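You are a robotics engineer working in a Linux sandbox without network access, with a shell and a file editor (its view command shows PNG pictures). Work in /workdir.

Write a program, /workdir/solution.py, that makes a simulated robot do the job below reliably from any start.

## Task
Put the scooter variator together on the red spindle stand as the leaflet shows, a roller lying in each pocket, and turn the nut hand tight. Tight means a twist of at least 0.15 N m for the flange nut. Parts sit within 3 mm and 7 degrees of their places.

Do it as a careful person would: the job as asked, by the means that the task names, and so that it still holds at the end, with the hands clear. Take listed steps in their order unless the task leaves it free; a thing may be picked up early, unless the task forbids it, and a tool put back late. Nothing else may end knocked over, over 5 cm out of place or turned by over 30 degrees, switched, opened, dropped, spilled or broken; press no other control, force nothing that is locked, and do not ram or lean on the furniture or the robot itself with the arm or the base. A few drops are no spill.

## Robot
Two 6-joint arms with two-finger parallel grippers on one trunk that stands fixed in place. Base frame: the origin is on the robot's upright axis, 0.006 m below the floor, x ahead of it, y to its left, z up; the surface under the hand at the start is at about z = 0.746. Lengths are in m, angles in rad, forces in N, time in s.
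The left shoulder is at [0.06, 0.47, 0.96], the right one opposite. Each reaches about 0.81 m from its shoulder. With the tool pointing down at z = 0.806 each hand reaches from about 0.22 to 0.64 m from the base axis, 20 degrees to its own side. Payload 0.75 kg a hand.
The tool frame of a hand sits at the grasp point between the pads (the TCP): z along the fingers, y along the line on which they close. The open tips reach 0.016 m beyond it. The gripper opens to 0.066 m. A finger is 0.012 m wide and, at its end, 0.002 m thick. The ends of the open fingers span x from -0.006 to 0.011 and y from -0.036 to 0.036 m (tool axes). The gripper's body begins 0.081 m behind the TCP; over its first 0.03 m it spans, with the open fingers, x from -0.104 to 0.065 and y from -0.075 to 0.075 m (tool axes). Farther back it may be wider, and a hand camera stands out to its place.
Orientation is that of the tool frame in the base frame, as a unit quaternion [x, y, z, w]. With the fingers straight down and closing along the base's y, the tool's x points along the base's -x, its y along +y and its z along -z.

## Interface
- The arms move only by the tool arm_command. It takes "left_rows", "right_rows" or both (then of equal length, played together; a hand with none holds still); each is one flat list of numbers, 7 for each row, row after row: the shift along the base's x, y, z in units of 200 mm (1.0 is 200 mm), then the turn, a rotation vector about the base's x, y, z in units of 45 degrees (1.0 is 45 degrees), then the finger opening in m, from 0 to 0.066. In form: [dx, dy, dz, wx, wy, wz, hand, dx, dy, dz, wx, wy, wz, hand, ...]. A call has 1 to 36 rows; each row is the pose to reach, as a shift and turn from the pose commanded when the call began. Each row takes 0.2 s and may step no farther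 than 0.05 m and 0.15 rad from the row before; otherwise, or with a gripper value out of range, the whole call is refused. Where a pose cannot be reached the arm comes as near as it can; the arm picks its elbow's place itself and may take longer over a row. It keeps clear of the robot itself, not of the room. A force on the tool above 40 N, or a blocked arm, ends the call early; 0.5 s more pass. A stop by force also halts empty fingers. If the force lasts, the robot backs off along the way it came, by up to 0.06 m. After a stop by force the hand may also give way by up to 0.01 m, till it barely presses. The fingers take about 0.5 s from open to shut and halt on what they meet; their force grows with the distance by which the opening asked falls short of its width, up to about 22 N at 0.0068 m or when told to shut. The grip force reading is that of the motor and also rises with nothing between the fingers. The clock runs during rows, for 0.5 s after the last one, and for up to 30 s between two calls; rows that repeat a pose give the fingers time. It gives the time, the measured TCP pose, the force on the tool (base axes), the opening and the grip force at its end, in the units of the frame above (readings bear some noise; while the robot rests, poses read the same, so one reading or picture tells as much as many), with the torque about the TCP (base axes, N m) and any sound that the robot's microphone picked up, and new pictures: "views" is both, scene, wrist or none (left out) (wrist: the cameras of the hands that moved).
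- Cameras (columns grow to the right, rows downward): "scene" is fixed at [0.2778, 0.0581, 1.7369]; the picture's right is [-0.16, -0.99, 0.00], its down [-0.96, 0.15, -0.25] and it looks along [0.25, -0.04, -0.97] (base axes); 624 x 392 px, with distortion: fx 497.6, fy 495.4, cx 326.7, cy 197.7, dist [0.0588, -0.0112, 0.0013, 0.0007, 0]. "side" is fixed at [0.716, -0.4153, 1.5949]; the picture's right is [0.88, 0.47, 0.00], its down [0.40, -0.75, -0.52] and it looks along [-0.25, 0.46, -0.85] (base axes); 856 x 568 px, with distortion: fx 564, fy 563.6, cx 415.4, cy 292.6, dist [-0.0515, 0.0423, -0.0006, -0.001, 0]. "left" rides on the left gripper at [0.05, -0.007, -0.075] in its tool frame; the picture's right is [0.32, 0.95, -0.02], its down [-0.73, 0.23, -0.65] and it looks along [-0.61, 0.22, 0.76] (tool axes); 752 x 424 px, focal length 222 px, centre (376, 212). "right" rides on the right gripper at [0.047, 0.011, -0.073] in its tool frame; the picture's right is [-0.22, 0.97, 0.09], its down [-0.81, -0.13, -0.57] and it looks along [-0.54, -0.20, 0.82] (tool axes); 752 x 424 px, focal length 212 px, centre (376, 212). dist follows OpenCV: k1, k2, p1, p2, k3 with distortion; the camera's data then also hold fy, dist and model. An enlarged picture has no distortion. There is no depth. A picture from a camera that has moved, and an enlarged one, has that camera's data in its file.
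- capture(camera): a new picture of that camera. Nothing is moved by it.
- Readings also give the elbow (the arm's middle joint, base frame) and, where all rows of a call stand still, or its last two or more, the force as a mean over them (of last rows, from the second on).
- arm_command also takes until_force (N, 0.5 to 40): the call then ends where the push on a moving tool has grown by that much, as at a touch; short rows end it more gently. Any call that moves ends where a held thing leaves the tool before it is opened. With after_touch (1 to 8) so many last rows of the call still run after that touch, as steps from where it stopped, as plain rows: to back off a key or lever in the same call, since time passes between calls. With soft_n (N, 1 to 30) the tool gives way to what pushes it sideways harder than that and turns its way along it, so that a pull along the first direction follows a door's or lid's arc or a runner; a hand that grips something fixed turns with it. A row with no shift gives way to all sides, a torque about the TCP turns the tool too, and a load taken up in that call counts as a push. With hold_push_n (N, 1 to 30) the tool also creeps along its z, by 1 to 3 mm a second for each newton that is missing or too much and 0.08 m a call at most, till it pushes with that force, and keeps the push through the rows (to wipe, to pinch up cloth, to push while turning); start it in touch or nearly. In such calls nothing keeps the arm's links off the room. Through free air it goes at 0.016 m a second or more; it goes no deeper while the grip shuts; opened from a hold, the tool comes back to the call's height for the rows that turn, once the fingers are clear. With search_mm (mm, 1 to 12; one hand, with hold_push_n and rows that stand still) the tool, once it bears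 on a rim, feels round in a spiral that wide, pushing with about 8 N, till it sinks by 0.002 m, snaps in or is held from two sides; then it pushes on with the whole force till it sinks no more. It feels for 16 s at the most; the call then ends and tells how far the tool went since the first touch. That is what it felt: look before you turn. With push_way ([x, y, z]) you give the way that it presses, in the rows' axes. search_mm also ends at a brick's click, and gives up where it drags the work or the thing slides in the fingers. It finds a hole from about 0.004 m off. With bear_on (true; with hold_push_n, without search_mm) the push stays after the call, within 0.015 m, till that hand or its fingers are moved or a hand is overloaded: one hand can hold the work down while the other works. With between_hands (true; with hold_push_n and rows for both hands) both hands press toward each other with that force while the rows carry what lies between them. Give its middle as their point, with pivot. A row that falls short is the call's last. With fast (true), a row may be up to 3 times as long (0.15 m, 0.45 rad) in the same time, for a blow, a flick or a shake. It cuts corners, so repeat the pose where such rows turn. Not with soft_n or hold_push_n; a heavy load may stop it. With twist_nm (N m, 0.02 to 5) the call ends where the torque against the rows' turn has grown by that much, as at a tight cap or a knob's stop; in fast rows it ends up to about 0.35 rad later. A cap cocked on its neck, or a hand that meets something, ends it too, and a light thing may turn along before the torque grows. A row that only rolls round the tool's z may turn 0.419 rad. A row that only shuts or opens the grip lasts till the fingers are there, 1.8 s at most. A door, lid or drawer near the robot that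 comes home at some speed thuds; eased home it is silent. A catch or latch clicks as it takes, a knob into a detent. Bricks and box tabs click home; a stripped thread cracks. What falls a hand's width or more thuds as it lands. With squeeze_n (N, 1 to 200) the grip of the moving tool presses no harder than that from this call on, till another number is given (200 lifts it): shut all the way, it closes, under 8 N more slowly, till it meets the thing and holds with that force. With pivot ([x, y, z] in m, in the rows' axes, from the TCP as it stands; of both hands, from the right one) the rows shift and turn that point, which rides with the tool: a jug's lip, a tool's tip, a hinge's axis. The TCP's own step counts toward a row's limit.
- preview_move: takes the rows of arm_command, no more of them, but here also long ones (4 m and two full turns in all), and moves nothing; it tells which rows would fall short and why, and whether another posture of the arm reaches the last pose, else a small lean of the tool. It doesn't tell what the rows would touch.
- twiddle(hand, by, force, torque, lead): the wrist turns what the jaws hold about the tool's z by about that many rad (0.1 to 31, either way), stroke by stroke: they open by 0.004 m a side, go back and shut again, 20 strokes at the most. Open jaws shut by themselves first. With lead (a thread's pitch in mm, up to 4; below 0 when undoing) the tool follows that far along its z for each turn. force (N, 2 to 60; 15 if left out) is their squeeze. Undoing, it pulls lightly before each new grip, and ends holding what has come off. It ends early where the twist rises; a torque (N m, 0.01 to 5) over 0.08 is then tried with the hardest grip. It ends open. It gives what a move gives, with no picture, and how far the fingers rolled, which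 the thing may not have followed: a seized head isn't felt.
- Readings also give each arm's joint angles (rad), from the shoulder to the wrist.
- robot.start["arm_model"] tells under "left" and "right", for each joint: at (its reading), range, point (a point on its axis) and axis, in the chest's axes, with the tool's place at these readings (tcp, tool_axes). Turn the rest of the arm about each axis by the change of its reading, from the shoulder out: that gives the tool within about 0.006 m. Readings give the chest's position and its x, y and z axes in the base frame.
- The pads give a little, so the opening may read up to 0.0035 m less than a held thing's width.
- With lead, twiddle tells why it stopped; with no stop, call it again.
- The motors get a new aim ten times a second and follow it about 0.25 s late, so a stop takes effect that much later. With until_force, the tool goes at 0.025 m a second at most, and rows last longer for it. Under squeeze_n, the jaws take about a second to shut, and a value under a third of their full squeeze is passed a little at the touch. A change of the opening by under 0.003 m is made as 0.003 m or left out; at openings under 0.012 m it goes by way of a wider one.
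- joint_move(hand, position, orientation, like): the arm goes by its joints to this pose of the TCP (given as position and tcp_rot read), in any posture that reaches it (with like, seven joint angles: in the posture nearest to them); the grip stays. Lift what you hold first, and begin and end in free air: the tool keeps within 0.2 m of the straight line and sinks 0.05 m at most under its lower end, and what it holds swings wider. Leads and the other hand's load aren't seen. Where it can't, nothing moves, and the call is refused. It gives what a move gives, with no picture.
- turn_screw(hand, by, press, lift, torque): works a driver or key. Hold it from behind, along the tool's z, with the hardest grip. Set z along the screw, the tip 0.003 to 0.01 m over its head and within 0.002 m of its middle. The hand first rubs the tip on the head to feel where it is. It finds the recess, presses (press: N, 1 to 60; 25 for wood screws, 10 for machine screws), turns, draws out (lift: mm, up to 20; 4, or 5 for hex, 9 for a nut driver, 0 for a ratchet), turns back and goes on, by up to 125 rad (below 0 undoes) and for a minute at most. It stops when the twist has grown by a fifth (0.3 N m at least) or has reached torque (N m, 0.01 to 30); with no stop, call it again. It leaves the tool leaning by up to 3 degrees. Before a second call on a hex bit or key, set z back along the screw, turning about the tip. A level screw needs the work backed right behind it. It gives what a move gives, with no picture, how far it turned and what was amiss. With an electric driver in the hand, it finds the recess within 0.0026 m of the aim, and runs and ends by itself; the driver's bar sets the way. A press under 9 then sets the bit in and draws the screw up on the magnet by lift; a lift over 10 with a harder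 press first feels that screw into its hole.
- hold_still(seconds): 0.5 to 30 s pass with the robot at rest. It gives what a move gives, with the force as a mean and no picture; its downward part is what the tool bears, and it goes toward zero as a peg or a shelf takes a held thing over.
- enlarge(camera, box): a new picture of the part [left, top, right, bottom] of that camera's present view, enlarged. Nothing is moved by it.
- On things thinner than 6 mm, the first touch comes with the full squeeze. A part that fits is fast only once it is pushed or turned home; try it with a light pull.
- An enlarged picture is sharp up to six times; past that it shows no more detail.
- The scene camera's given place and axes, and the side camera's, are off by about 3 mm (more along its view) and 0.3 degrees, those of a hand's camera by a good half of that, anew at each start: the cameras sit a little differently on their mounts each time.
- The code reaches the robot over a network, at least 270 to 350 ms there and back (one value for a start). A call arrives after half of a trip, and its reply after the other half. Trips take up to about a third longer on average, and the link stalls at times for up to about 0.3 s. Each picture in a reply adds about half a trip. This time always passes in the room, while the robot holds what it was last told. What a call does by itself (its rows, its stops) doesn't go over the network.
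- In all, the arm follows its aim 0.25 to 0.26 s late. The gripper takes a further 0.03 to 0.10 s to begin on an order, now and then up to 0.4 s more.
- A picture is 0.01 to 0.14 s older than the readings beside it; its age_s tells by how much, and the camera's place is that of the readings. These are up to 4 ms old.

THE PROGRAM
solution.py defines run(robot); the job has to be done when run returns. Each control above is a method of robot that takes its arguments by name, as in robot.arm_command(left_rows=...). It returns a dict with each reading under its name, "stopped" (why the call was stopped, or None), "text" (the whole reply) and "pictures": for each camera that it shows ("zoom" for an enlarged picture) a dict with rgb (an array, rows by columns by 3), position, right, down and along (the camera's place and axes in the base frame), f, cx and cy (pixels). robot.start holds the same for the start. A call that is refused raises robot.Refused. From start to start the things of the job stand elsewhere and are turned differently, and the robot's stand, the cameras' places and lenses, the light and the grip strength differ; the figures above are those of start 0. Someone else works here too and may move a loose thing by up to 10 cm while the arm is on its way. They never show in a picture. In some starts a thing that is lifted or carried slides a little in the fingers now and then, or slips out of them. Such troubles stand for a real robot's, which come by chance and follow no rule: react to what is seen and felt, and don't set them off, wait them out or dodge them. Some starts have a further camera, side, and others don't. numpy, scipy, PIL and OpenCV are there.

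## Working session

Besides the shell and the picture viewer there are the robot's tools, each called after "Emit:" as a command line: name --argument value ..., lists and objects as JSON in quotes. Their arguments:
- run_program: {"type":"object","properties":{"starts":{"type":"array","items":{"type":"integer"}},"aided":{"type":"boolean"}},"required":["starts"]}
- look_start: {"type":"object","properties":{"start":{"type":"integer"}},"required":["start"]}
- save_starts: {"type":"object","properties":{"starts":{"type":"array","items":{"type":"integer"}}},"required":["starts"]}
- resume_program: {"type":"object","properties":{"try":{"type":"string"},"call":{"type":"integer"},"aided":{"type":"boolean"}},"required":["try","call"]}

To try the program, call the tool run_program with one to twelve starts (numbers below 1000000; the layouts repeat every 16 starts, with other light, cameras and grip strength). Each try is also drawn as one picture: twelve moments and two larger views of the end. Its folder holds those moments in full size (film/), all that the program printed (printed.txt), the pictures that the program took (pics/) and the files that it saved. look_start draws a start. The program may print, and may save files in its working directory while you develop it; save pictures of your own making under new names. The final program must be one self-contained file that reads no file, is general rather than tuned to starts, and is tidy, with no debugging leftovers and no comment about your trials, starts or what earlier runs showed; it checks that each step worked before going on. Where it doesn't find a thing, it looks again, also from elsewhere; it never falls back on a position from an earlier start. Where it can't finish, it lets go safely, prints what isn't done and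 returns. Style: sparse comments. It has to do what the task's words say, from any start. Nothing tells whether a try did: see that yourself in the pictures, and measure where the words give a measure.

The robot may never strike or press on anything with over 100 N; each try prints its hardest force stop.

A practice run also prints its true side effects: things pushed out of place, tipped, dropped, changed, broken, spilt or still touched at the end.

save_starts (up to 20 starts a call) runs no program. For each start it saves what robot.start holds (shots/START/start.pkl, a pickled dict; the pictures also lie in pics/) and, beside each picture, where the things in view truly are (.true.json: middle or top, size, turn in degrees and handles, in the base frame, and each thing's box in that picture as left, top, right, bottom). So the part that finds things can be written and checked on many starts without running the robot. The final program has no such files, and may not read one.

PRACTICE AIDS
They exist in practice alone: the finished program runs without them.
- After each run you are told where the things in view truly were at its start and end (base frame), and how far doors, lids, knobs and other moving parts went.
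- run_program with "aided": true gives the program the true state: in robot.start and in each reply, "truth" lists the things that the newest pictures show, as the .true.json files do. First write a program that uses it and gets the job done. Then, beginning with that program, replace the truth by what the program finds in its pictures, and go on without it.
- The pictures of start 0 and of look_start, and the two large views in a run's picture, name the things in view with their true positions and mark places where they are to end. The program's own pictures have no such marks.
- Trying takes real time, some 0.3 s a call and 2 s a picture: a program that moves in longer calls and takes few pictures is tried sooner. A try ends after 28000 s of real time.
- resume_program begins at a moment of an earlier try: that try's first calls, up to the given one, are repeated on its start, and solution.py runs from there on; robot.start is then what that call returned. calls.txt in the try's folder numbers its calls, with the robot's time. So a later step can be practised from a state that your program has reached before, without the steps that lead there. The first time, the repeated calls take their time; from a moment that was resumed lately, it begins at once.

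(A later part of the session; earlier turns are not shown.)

```bash
cd /workdir && cat src/e_arm.py
```

```text
# ---------------------------------------------------------------- the arms

JOINTS = [0, 1, 3, 4, 5, 6]
DOWN = np.diag([-1.0, 1, -1])
TIP = np.array([3.3, 0, 16.3]) * MM
WIDE = 0.066
HAND = [((-32, 32), (-75, 75), (-200, -81)), ((32, 66), (-28, 28), (-95, -74)), ((-112, -32), (-28, 28), (-135, -95))]
HAND_CORNERS = np.array([(x, y, z) for xs, ys, zs in HAND for x in xs for y in ys for z in zs]) * MM


class Trouble(Exception):
    """A step did not work out."""


class Stopped(Trouble):
    """The robot ended a move early."""


class Defeat(Exception):
    """The job cannot be finished."""


def attitude(yaw, tilt=0.0):
    """Fingers down and leaning toward yaw by tilt; the camera sits on the side opposite to yaw."""
    return rot(EZ * yaw) @ rot(-EY * tilt) @ DOWN


def finger_shape(opening, grow=-0.1):
    s = Shape(1, 2)
    for half in (np.eye(3), MIRROR):
        out = np.array([0, opening / 2 / MM, 0])
        tip = np.array([(8.24, 0, 16.44), (-1.6, -0.1, 16.22), (8.22, 1.79, 16.44), (-1.6, 1.79, 16.22)]) + out
        root = np.array([(23.86, 8.74, -65), (-30.63, 8.07, -65), (24.63, 37.74, -65), (-30.63, 37.74, -65)]) + out
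        s.line([tip[0], tip[1], (tip[1] + root[1]) / 2], half)
        s.line([tip[2], 0.6 * tip[2] + 0.4 * root[2]], half)
        s.solid(np.vstack([tip, root]), half, grow)
        s.box((10, 27.5), out[1] + np.array([6.5, 38]), (-64, -46), half, grow)
    return s


def hand_shape(opening):
    s = finger_shape(opening)
    for box in HAND:
        s.box(*box)
    return s


def reading_pose(reply, side):
    return pose(Rotation.from_quat(reply[side + '_tcp_rot']).as_matrix(), reply[side + '_position'])


class Chain:
    def __init__(self, start, side):
        model = start['arm_model'][side]
        chest = pose(Rotation.from_matrix(np.array(start['chest axes']).T).as_matrix(), start['chest position'])
        self.at, self.limits = np.array(model['at'])[JOINTS], np.array(model['range'])[JOINTS]
        self.points = apply(chest, np.array(model['point'])[JOINTS])
        self.axes = unit(np.array(model['axis'])[JOINTS] @ chest[:3, :3].T)
        self.home = chest @ pose(Rotation.from_matrix(np.array(model['tool_axes']).T).as_matrix(), model['tcp'])
        self.shoulder, self.wrist = self.points[1], apply(inv(self.home), self.points[4])
        self.reach = norm(self.points[2] - self.points[1]) + norm(self.points[4] - self.points[2])

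    def frames(self, q):
        R, p, axes, points = np.eye(3), np.zeros(3), [], []
        for axis, point, angle in zip(self.axes, self.points, q - self.at):
            axes.append(R @ axis)
            points.append(R @ point + p)
            R = R @ rot(axis * angle)
            p = points[-1] - R @ point
        return pose(R, p) @ self.home, np.array(axes), np.array(points)

    def fk(self, q):
        return self.frames(q)[0]

    def jacobian(self, q):
        T, axes, points = self.frames(q)
        return np.vstack([np.cross(axes, T[:3, 3] - points).T, axes.T])

    def ik(self, T, q):
        for _ in range(30):
            miss = gap(self.fk(q), T)
            if np.abs(miss).max() < 1e-5:
                break
            J = self.jacobian(q)
            step = np.linalg.solve(J.T @ J + 1e-5 * np.eye(6), J.T @ miss)
            q = q + step / max(1, np.abs(step).max() / 0.4)
        return q

    def solve(self, T):
        """The elbow-up posture for a pose."""
        before, after = (heading(apply(A, self.wrist) - self.shoulder) for A in (self.home, T))
        q = np.array([self.at[0] + self.axes[0, 2] * wrap(after - before), 0.6, 1.2, 0, 1.2, 0])
        A, axes, _ = self.frames(q)
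        across = A[:3, :3].T @ turn_onto(T[:3, 2], A[:3, 2]) @ T[:3, 0]
        q[5] = heading(across) * (axes[5] @ A[:3, 2])
        return wrap(self.ik(T, q))


class Arm:
    """One arm. Poses are where the tool truly is, as far as the calibration knows; q are joint readings."""

    FRICTION = np.array([2.4, 14.5, 5.5, 1.7, 2.5, 1.8]) * 1e-3
    SAG = np.array([0, 39, 24, 0, 45, 0]) * 1e-3
    SCATTER = np.array([0.5, 1.5, 2.5, 1.2, 2.0, 2.0]) * 1e-3
    BREAKAWAY = np.array([0.5, 0.5, 3, 3, 8, 6]) * 1e-3
    SUBSETS = np.array([[bool(k >> j & 1) for j in range(6)] for k in range(1, 64)])

    def __init__(self, robot, side):
        self.robot, self.side, self.sign = robot, side, 1 if side == 'left' else -1
        self.chain = Chain(robot.start, side)
        self.offsets, self.shift, self.bend = np.zeros(6), np.zeros(3), np.eye(4)
        self.trim, self.friction = np.zeros(6), self.FRICTION.copy()
        self.order, self.grip, self.aim, self.adrift = WIDE, 0.0, reading_pose(robot.start, side), True
        self.note(robot.start)
        self.given_mount = inv(reading_pose(robot.start, side)) @ camera_pose(robot.start['pictures'][side])
        self.mount, self.pictures = self.given_mount, 1

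    def note(self, reply):
        self.reply, self.opening = reply, reply[self.side + '_opening']
        self.q = self.chain.ik(reading_pose(reply, self.side), np.array(reply[self.side + '_joint angles'])[JOINTS])

    def pose_at(self, q):
        return shifted(self.chain.fk(q + self.offsets) @ self.bend, self.shift)

    @property
    def T(self):
        return self.pose_at(self.q)

    @property
    def holding(self):
        return self.grip > 0 and abs(self.opening - self.grip) < 0.0035

    @property
    def twist(self):
        """The torque with which the tool turns what it holds about its z."""
        return -float(self.T[:3, 2] @ self.reply[self.side + '_moment'])

    def joints_for(self, T, near=None):
        T = shifted(T, -self.shift) @ inv(self.bend)
        return (self.chain.solve(T) if near is None else self.chain.ik(T, near + self.offsets)) - self.offsets

    def slack(self, T):
        """How much farther the wrist could reach."""
        return self.chain.reach - norm(apply(T, self.chain.wrist) - self.shift - self.chain.shoulder)

    def bearing(self, point):
        return heading(point - self.chain.shoulder)

    def reaches(self, T):
        if self.slack(T) < 0.012:
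            return False
        q = self.joints_for(T)
        low, high = self.chain.limits.T
        spare = np.array([0.1, 0.02, 0.1, 0.1, 0.1, 0.15])
        return bool(norm(gap(self.pose_at(q), T)) < 1e-3 and q[4] > 0.2 and abs(q[3]) < 1.3
                    and np.all((q > low + spare) & (q < high - spare)))

    def lead(self, q, way):
        """The aim that brings the joints to q against gravity and friction when they come the given way."""
        return q + self.SAG * self.chain.jacobian(q)[2] + self.trim + way * self.friction

    def sync(self):
        """Gives the robot a known aim, from which the rows count. A stopped or shortened move leaves it unknown."""
        self.trim, self.friction = np.zeros(6), self.FRICTION.copy()
        aim = self.chain.fk(self.lead(self.q, 0))
        self.note(self.robot.joint_move(hand=self.side, position=aim[:3, 3].tolist(),
                                        orientation=Rotation.from_matrix(aim[:3, :3]).as_quat().tolist(),
                                        like=np.insert(self.q, 2, 0).tolist()))
        self.aim, self.adrift = aim, bool(self.reply['stopped'])

    def command(self, aims, **options):
        rows, last = [], self.aim
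        for aim in aims:
            step = gap(last, aim)
            n = int(max(norm(step[:3]) / 0.048, norm(step[3:]) / 0.145)) + 1
            rows += [moved(last, step * k / n) for k in range(1, n)] + [aim]
            last = aim
        for i in range(0, len(rows), 36):
            batch = rows[i:i + 36]
            flat = [np.r_[gap(self.aim, aim) / np.repeat([0.2, 45 * DEG], 3), self.order] for aim in batch]
            self.note(self.robot.arm_command(**{self.side + '_rows': np.ravel(flat).round(9).tolist()}, **options))
            self.aim, self.adrift = batch[-1], self.adrift or 'out of reach' in self.reply['text']
            if self.reply['stopped']:
                self.aim, self.adrift = reading_pose(self.reply, self.side), True
                raise Stopped(self.reply['stopped'])
            if self.grip and not self.holding:
                raise Trouble('the fingers have lost their hold')

    def follow(self, path, learn=True, way=None, **options):
        ways = np.clip(np.diff([self.q] + path, axis=0) * len(path) / 0.004, -1, 1) if way is None else [way]
        self.command([self.chain.fk(self.lead(q, w)) for q, w in zip(path, ways)], **options)
        if learn:
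            miss = np.clip(path[-1] - self.q, -0.012, 0.012)
            self.trim = np.clip(self.trim + 0.25 * miss, -0.03, 0.03)
            self.friction = np.clip(self.friction + 0.12 * miss * ways[-1], 0.4 * self.FRICTION, 1.4 * self.FRICTION)

    def relax(self):
        self.follow([self.q], False)

    def line(self, T, step=0.012, **options):
        A, path = self.T, [self.q]
        way = gap(A, T)
        n = int(max(norm(way[:3]) / step, norm(way[3:]) / 0.1)) + 1
        for k in range(1, n + 1):
            path.append(self.joints_for(moved(A, way * k / n), path[-1]))
        self.follow(path[1:], **options)

    def swing(self, T, step=0.026):
        """Goes straight through free air, easing in and out, and turns the tool the way its joints allow."""
        start, way, path = self.T[:3, 3], self.joints_for(T) - self.q, []
        n = int(max(norm(T[:3, 3] - start) / step, np.abs(way).max() / 0.09)) + 2
        for share in np.sin(np.pi / 2 * np.arange(1, n + 1) / n) ** 2:
            q = self.q + way * share
            A = pose(self.pose_at(q)[:3, :3], start + (T[:3, 3] - start) * share)
            path.append(self.joints_for(self.within_reach(A, 0.01), q))
        self.follow(path)

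    def within_reach(self, T, slack=0.02):
        while self.slack(T) < slack:
            T = shifted(T, -0.002 * toward(self.bearing(T[:3, 3])))
        return T

    def nudge(self, miss, tolerance):
        """Corrects a small miss with those joints that do it with the least scatter."""
        J, miss = self.chain.jacobian(self.q + self.offsets) / tolerance[:, None], miss / tolerance
        scatter = (J ** 2).sum(0) * self.SCATTER ** 2
        steps = np.zeros(self.SUBSETS.shape)
        for step, used in zip(steps, self.SUBSETS):
            A = J[:, used]
            step[used] = np.linalg.solve(A.T @ A + 0.002 * np.diag((A ** 2).sum(0)), A.T @ miss)
        step = steps[np.argmin(((steps @ J.T - miss) ** 2).sum(1) + self.SUBSETS @ scatter)]
        self.follow([self.q + step], way=np.clip(step / self.BREAKAWAY, -1, 1))

    def settle(self, T, across=0.6 * MM, height=1.2 * MM, turn=1.0 * DEG, tries=12):
        tolerance = np.array([across, across, height, turn, turn, turn])
        for _ in range(tries):
            miss = gap(self.T, T)
            if np.all(np.abs(miss) < tolerance):
                return
            if norm(miss[:3]) > 0.004 or norm(miss[3:]) > 5 * DEG:
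                self.line(T, 0.004)
            else:
                self.nudge(miss, tolerance)

    def jaws(self, opening):
        self.order, self.grip = float(np.clip(opening, 0, WIDE)), 0.0
        self.command([self.aim] * 2)

    def roll(self, angle, pitch=0.0, **options):
        angles = np.linspace(0, angle, int(abs(angle) / 0.14) + 3)[1:]
        self.command([self.aim @ spun(a, pitch * a / (2 * np.pi)) for a in angles], **options)

    def look(self, centre, radius):
        """An enlarged picture of a ball in the room from the hand's camera."""
        whole = View(self.robot.start['pictures'][self.side], self.T @ self.mount)
        picture = enlarge(self.robot, self.side, whole, centre, radius)
        camera = camera_pose(picture)
        drift = gap(self.given_mount, inv(reading_pose(self.reply, self.side)) @ camera)
        if norm(drift[:3]) < MM:
            self.pictures += 1
            self.given_mount = moved(self.given_mount, drift / self.pictures)
        self.q = self.chain.ik(camera @ inv(self.given_mount), self.q)
        view = View(picture, self.T @ self.mount)
        view.blockers = [(finger_shape(self.opening, 0.7), self.T)]
        return view

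    def find_mount(self):
        """Corrects the camera's place on the hand by the edges of the fingers."""
        view = self.look(apply(self.T, (0, 0, -0.005)), 0.028)
        view.T, view.blockers = self.given_mount, []
        fingers = finger_shape(self.opening, -0.4)
        fingers.points = fingers.points - view.eye
        fingers.hulls = []
        given = pose(None, view.eye)
        prior = stiffness(1.5 * MM, 0.15 * DEG)
        starts = [shifted(given, view.T[:3, :3] @ (x, y, 0) * MM) for x in (-2.5, 0, 2.5) for y in (-2.5, 0, 2.5)]
        fit = max((refine(view, fingers, T, prior, given) for T in starts), key=lambda f: f.score)
        if fit.score > 0.6:
            self.mount = given @ inv(fit.T) @ view.T
        return fit.score > 0.6
```

```bash
cd /workdir && cat exp/ed.py; sed -n 228,240p src/d_vision.py; cat src/g_survey.py
```

```text
def sub(f,a,b):
    f='/workdir/'+f;s=open(f).read();assert s.count(a)==1,(f,s.count(a),a);open(f,'w').write(s.replace(a,b))
def between(f,a,b,new):
    f='/workdir/'+f;s=open(f).read();i=s.index(a);j=s.index(b,i+1) if b else len(s);open(f,'w').write(s[:i]+new+s[j:])
        if i % 5 == 0:
            X, D = view.shown(shape, T)
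            if len(X) < 8:
                return Fit(T)
        J, offset, weight, _ = edge_terms(view, X, D, T, spread)
        weight = weight / (0.8 * spread) ** 2
        T = moved(T, np.linalg.solve(J.T @ (J * weight[:, None]) + prior, J.T @ (weight * offset) + prior @ gap(T, about)))
    fit = Fit(T)
    fit.judge(view, X, D)
    fit.share = len(X) / max(len(shape.edges(apply(inv(T), view.eye))[0]), 1)
    return fit




# ---------------------------------------------------------------- finding things

def redness(colours):
    """A measure that tells the stand's red from wood in warm or cold light."""
    r, g, b = np.moveaxis(colours.astype(float), -1, 0)
    return (r - g - np.maximum(g - b, 0)) / (r + g + b + 30)


def red_patches(view, level):
    """Middles of the red patches within reach on a level, those most like the stand's base in area first."""
    red, found = redness(cv2.GaussianBlur(view.rgb, (0, 0), 1)), []
    for least in (0.07, 0.11, 0.18):
        for outline in cv2.findContours(np.uint8(red > least), cv2.RETR_EXTERNAL, cv2.CHAIN_APPROX_SIMPLE)[0]:
            corners = cv2.convexHull(outline)[:, 0]
            if cv2.contourArea(corners) > 200 and all(view.ray(uv)[2] < -0.2 for uv in corners):
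                m = cv2.moments(np.float32([view.on_level(uv, level)[:2] / MM for uv in corners]))
                found.append((abs(np.log(m['m00'] / 120 ** 2)), np.r_[np.array([m['m10'], m['m01']]) / m['m00'] * MM, level]))
    points = [point for _, point in sorted(found, key=lambda item: item[0]) if point[0] < 0.75]
    return [p for i, p in enumerate(points) if all(apart(p, other) > 0.02 for other in points[:i])]


def upright(up):
    """The turn that points a part's direction up."""
    return rot(EX * np.pi) if up[2] < -0.999 else turn_onto(up, EZ)


def resting_turns(kind):
    """The ways in which a part may be turned: lying flat, and leaning across an edge."""
    flat = [rot(EZ * a * DEG) for a in SPINS[kind]]
    leans = {'sheave': (9, 18, 30), 'plate': (9, 20, 35), 'spacer': (20, 35), 'nut': (20, 35), 'piece': (25,),
             'boss': (20, 70), 'roller': (65,)}[kind]
    leaning = [rot(toward(a * DEG) * lean * DEG) @ R for lean in leans
               for a in range(0, 360, 15 if kind in ROUND else 45) for R in flat]
    ups = [up for up in RESTS[kind] if up[2] < 1] + [unit(np.array([0, y, 1])) for y in (-2, 2) if kind == 'piece']
    flat += [rot(EZ * a * DEG) @ upright(up) for up in ups for a in range(0, 180 if kind in ROUND else 360, 12)]
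    return flat, leaning


def busy_spots(view, level, radius):
    """Points on a level round which sharp edges run in several directions, the busiest first."""
    size = radius * view.f / view.depth(view.on_level((view.w / 2, view.h / 2), level)) / 4
    strength = view.tensor[..., :1] + view.tensor[..., 2:]
    small = cv2.resize(view.tensor * strength / (strength ** 2 + 4), None, fx=0.25, fy=0.25, interpolation=cv2.INTER_AREA)
    a, b, c = cv2.split(cv2.GaussianBlur(small, (0, 0), 0.65 * size, borderType=cv2.BORDER_CONSTANT))
    busy = (a + c - cv2.magnitude(a - c, 2 * b)) / 2
    y, x = np.nonzero((busy == cv2.dilate(busy, np.ones((5, 5), np.uint8))) & (busy > np.percentile(busy, 30) + 0.08 / size))
    points = [view.on_level((4 * x[i] + 1.5, 4 * y[i] + 1.5), level) for i in np.argsort(-busy[y, x])]
    return [point for point in points if view.clear(point[None])[0]]


def coloured_like(kind, colours):
    """Which of the colours such a part may have."""
    r, g, b = colours.T
    top = colours.max(1)
    tint = 1 - colours.min(1) / (top + 1)
    if kind == 'roller':
        return (b > 1.3 * r + 8) & (b > 1.1 * g)
    if kind == 'plate':
        return ((b < 0.78 * g) | (top > 240)) & (g > 0.66 * r) & (r > 0.85 * g)
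    if kind in ('boss', 'nut'):
        return (top < 150) & (tint * top < 0.28 * top + 8)
    return (tint < 0.38) & (top > {'piece': 130, 'spacer': 90, 'sheave': 30}[kind])


def colour_share(view, kind, X):
    colours = view.colours(X)
    return coloured_like(kind, colours).mean() if len(colours) else 0.0


def washed_out(view, point):
    """Whether the picture is mostly blank white round a point, so that a white part there lacks its outline."""
    colours = view.colours(point + 0.02 * np.array([toward(a * DEG) for a in range(0, 360, 15)]))
    return bool((colours[:, 1] > 248).sum() > 12)


def full_blue(view):
    """The mask of the rollers' blue, without its dim reflections."""
    colours = cv2.blur(view.rgb, (3, 3)).reshape(-1, 3).astype(float)
    depth = (colours[:, 2] - colours[:, 0]) * coloured_like('roller', colours)
    return (depth > 0.5 * np.percentile(np.r_[depth[depth > 60], 100], 70)).reshape(view.h, view.w)


def body_points(shape):
    rng = np.random.default_rng(0)
    return (rng.choice(shape.points, 400) + 4 * rng.choice(shape.points, 400)) / 5


def recognise(view, kind, shape, point, floor, reach):
    """The fit of a part that rests on a floor, or a board's height above it, near the line of sight to a point."""
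    def resting(R):
        height = -((shape.points - shape.centre) @ R[2]).min()
        return pose(R, view.on_level(view.project(point), floor + 0.006 + height) - R @ shape.centre)

    def plausible(fit):
        foot = apply(fit.T, shape.points)[:, 2].min() - floor
        return fit.share > 0.45 and -0.014 < foot < 0.024 and colour_share(view, kind, apply(fit.T, body)) > least

    def best(turns, give):
        return locate(view, shape, list(map(resting, turns)), reach, stiffness(0.006, [give, give, 10 * DEG]), 6, plausible)

    body, least = body_points(shape), 0.2 if kind in ('roller', 'plate') else 0.5   # brass ends; mirrored light
    if colour_share(view, kind, point + (body - shape.centre) * (1 + reach / shape.radius / 2)) < least / 5:
        return Fit(None)
    flat_turns, leaning_turns = resting_turns(kind)
    flat = best(flat_turns, 0.3 * DEG)
    if flat.quality > 1.45:
        return flat
    leaning = best(leaning_turns, 8 * DEG)
    return leaning if leaning.support > 1.12 * flat.support else flat


def silhouette(view, X, margin):
    """The mask of the points' hull in the picture, grown by a margin (m)."""
    mask = np.zeros((view.h, view.w), np.uint8)
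    hull = cv2.convexHull(np.rint(view.project(X)).astype(np.int32))
    cv2.fillConvexPoly(mask, hull, 1)
    cv2.polylines(mask, [hull], True, 1, int(2 * margin * view.f / view.depth(X[0])) + 1)
    return mask > 0
```

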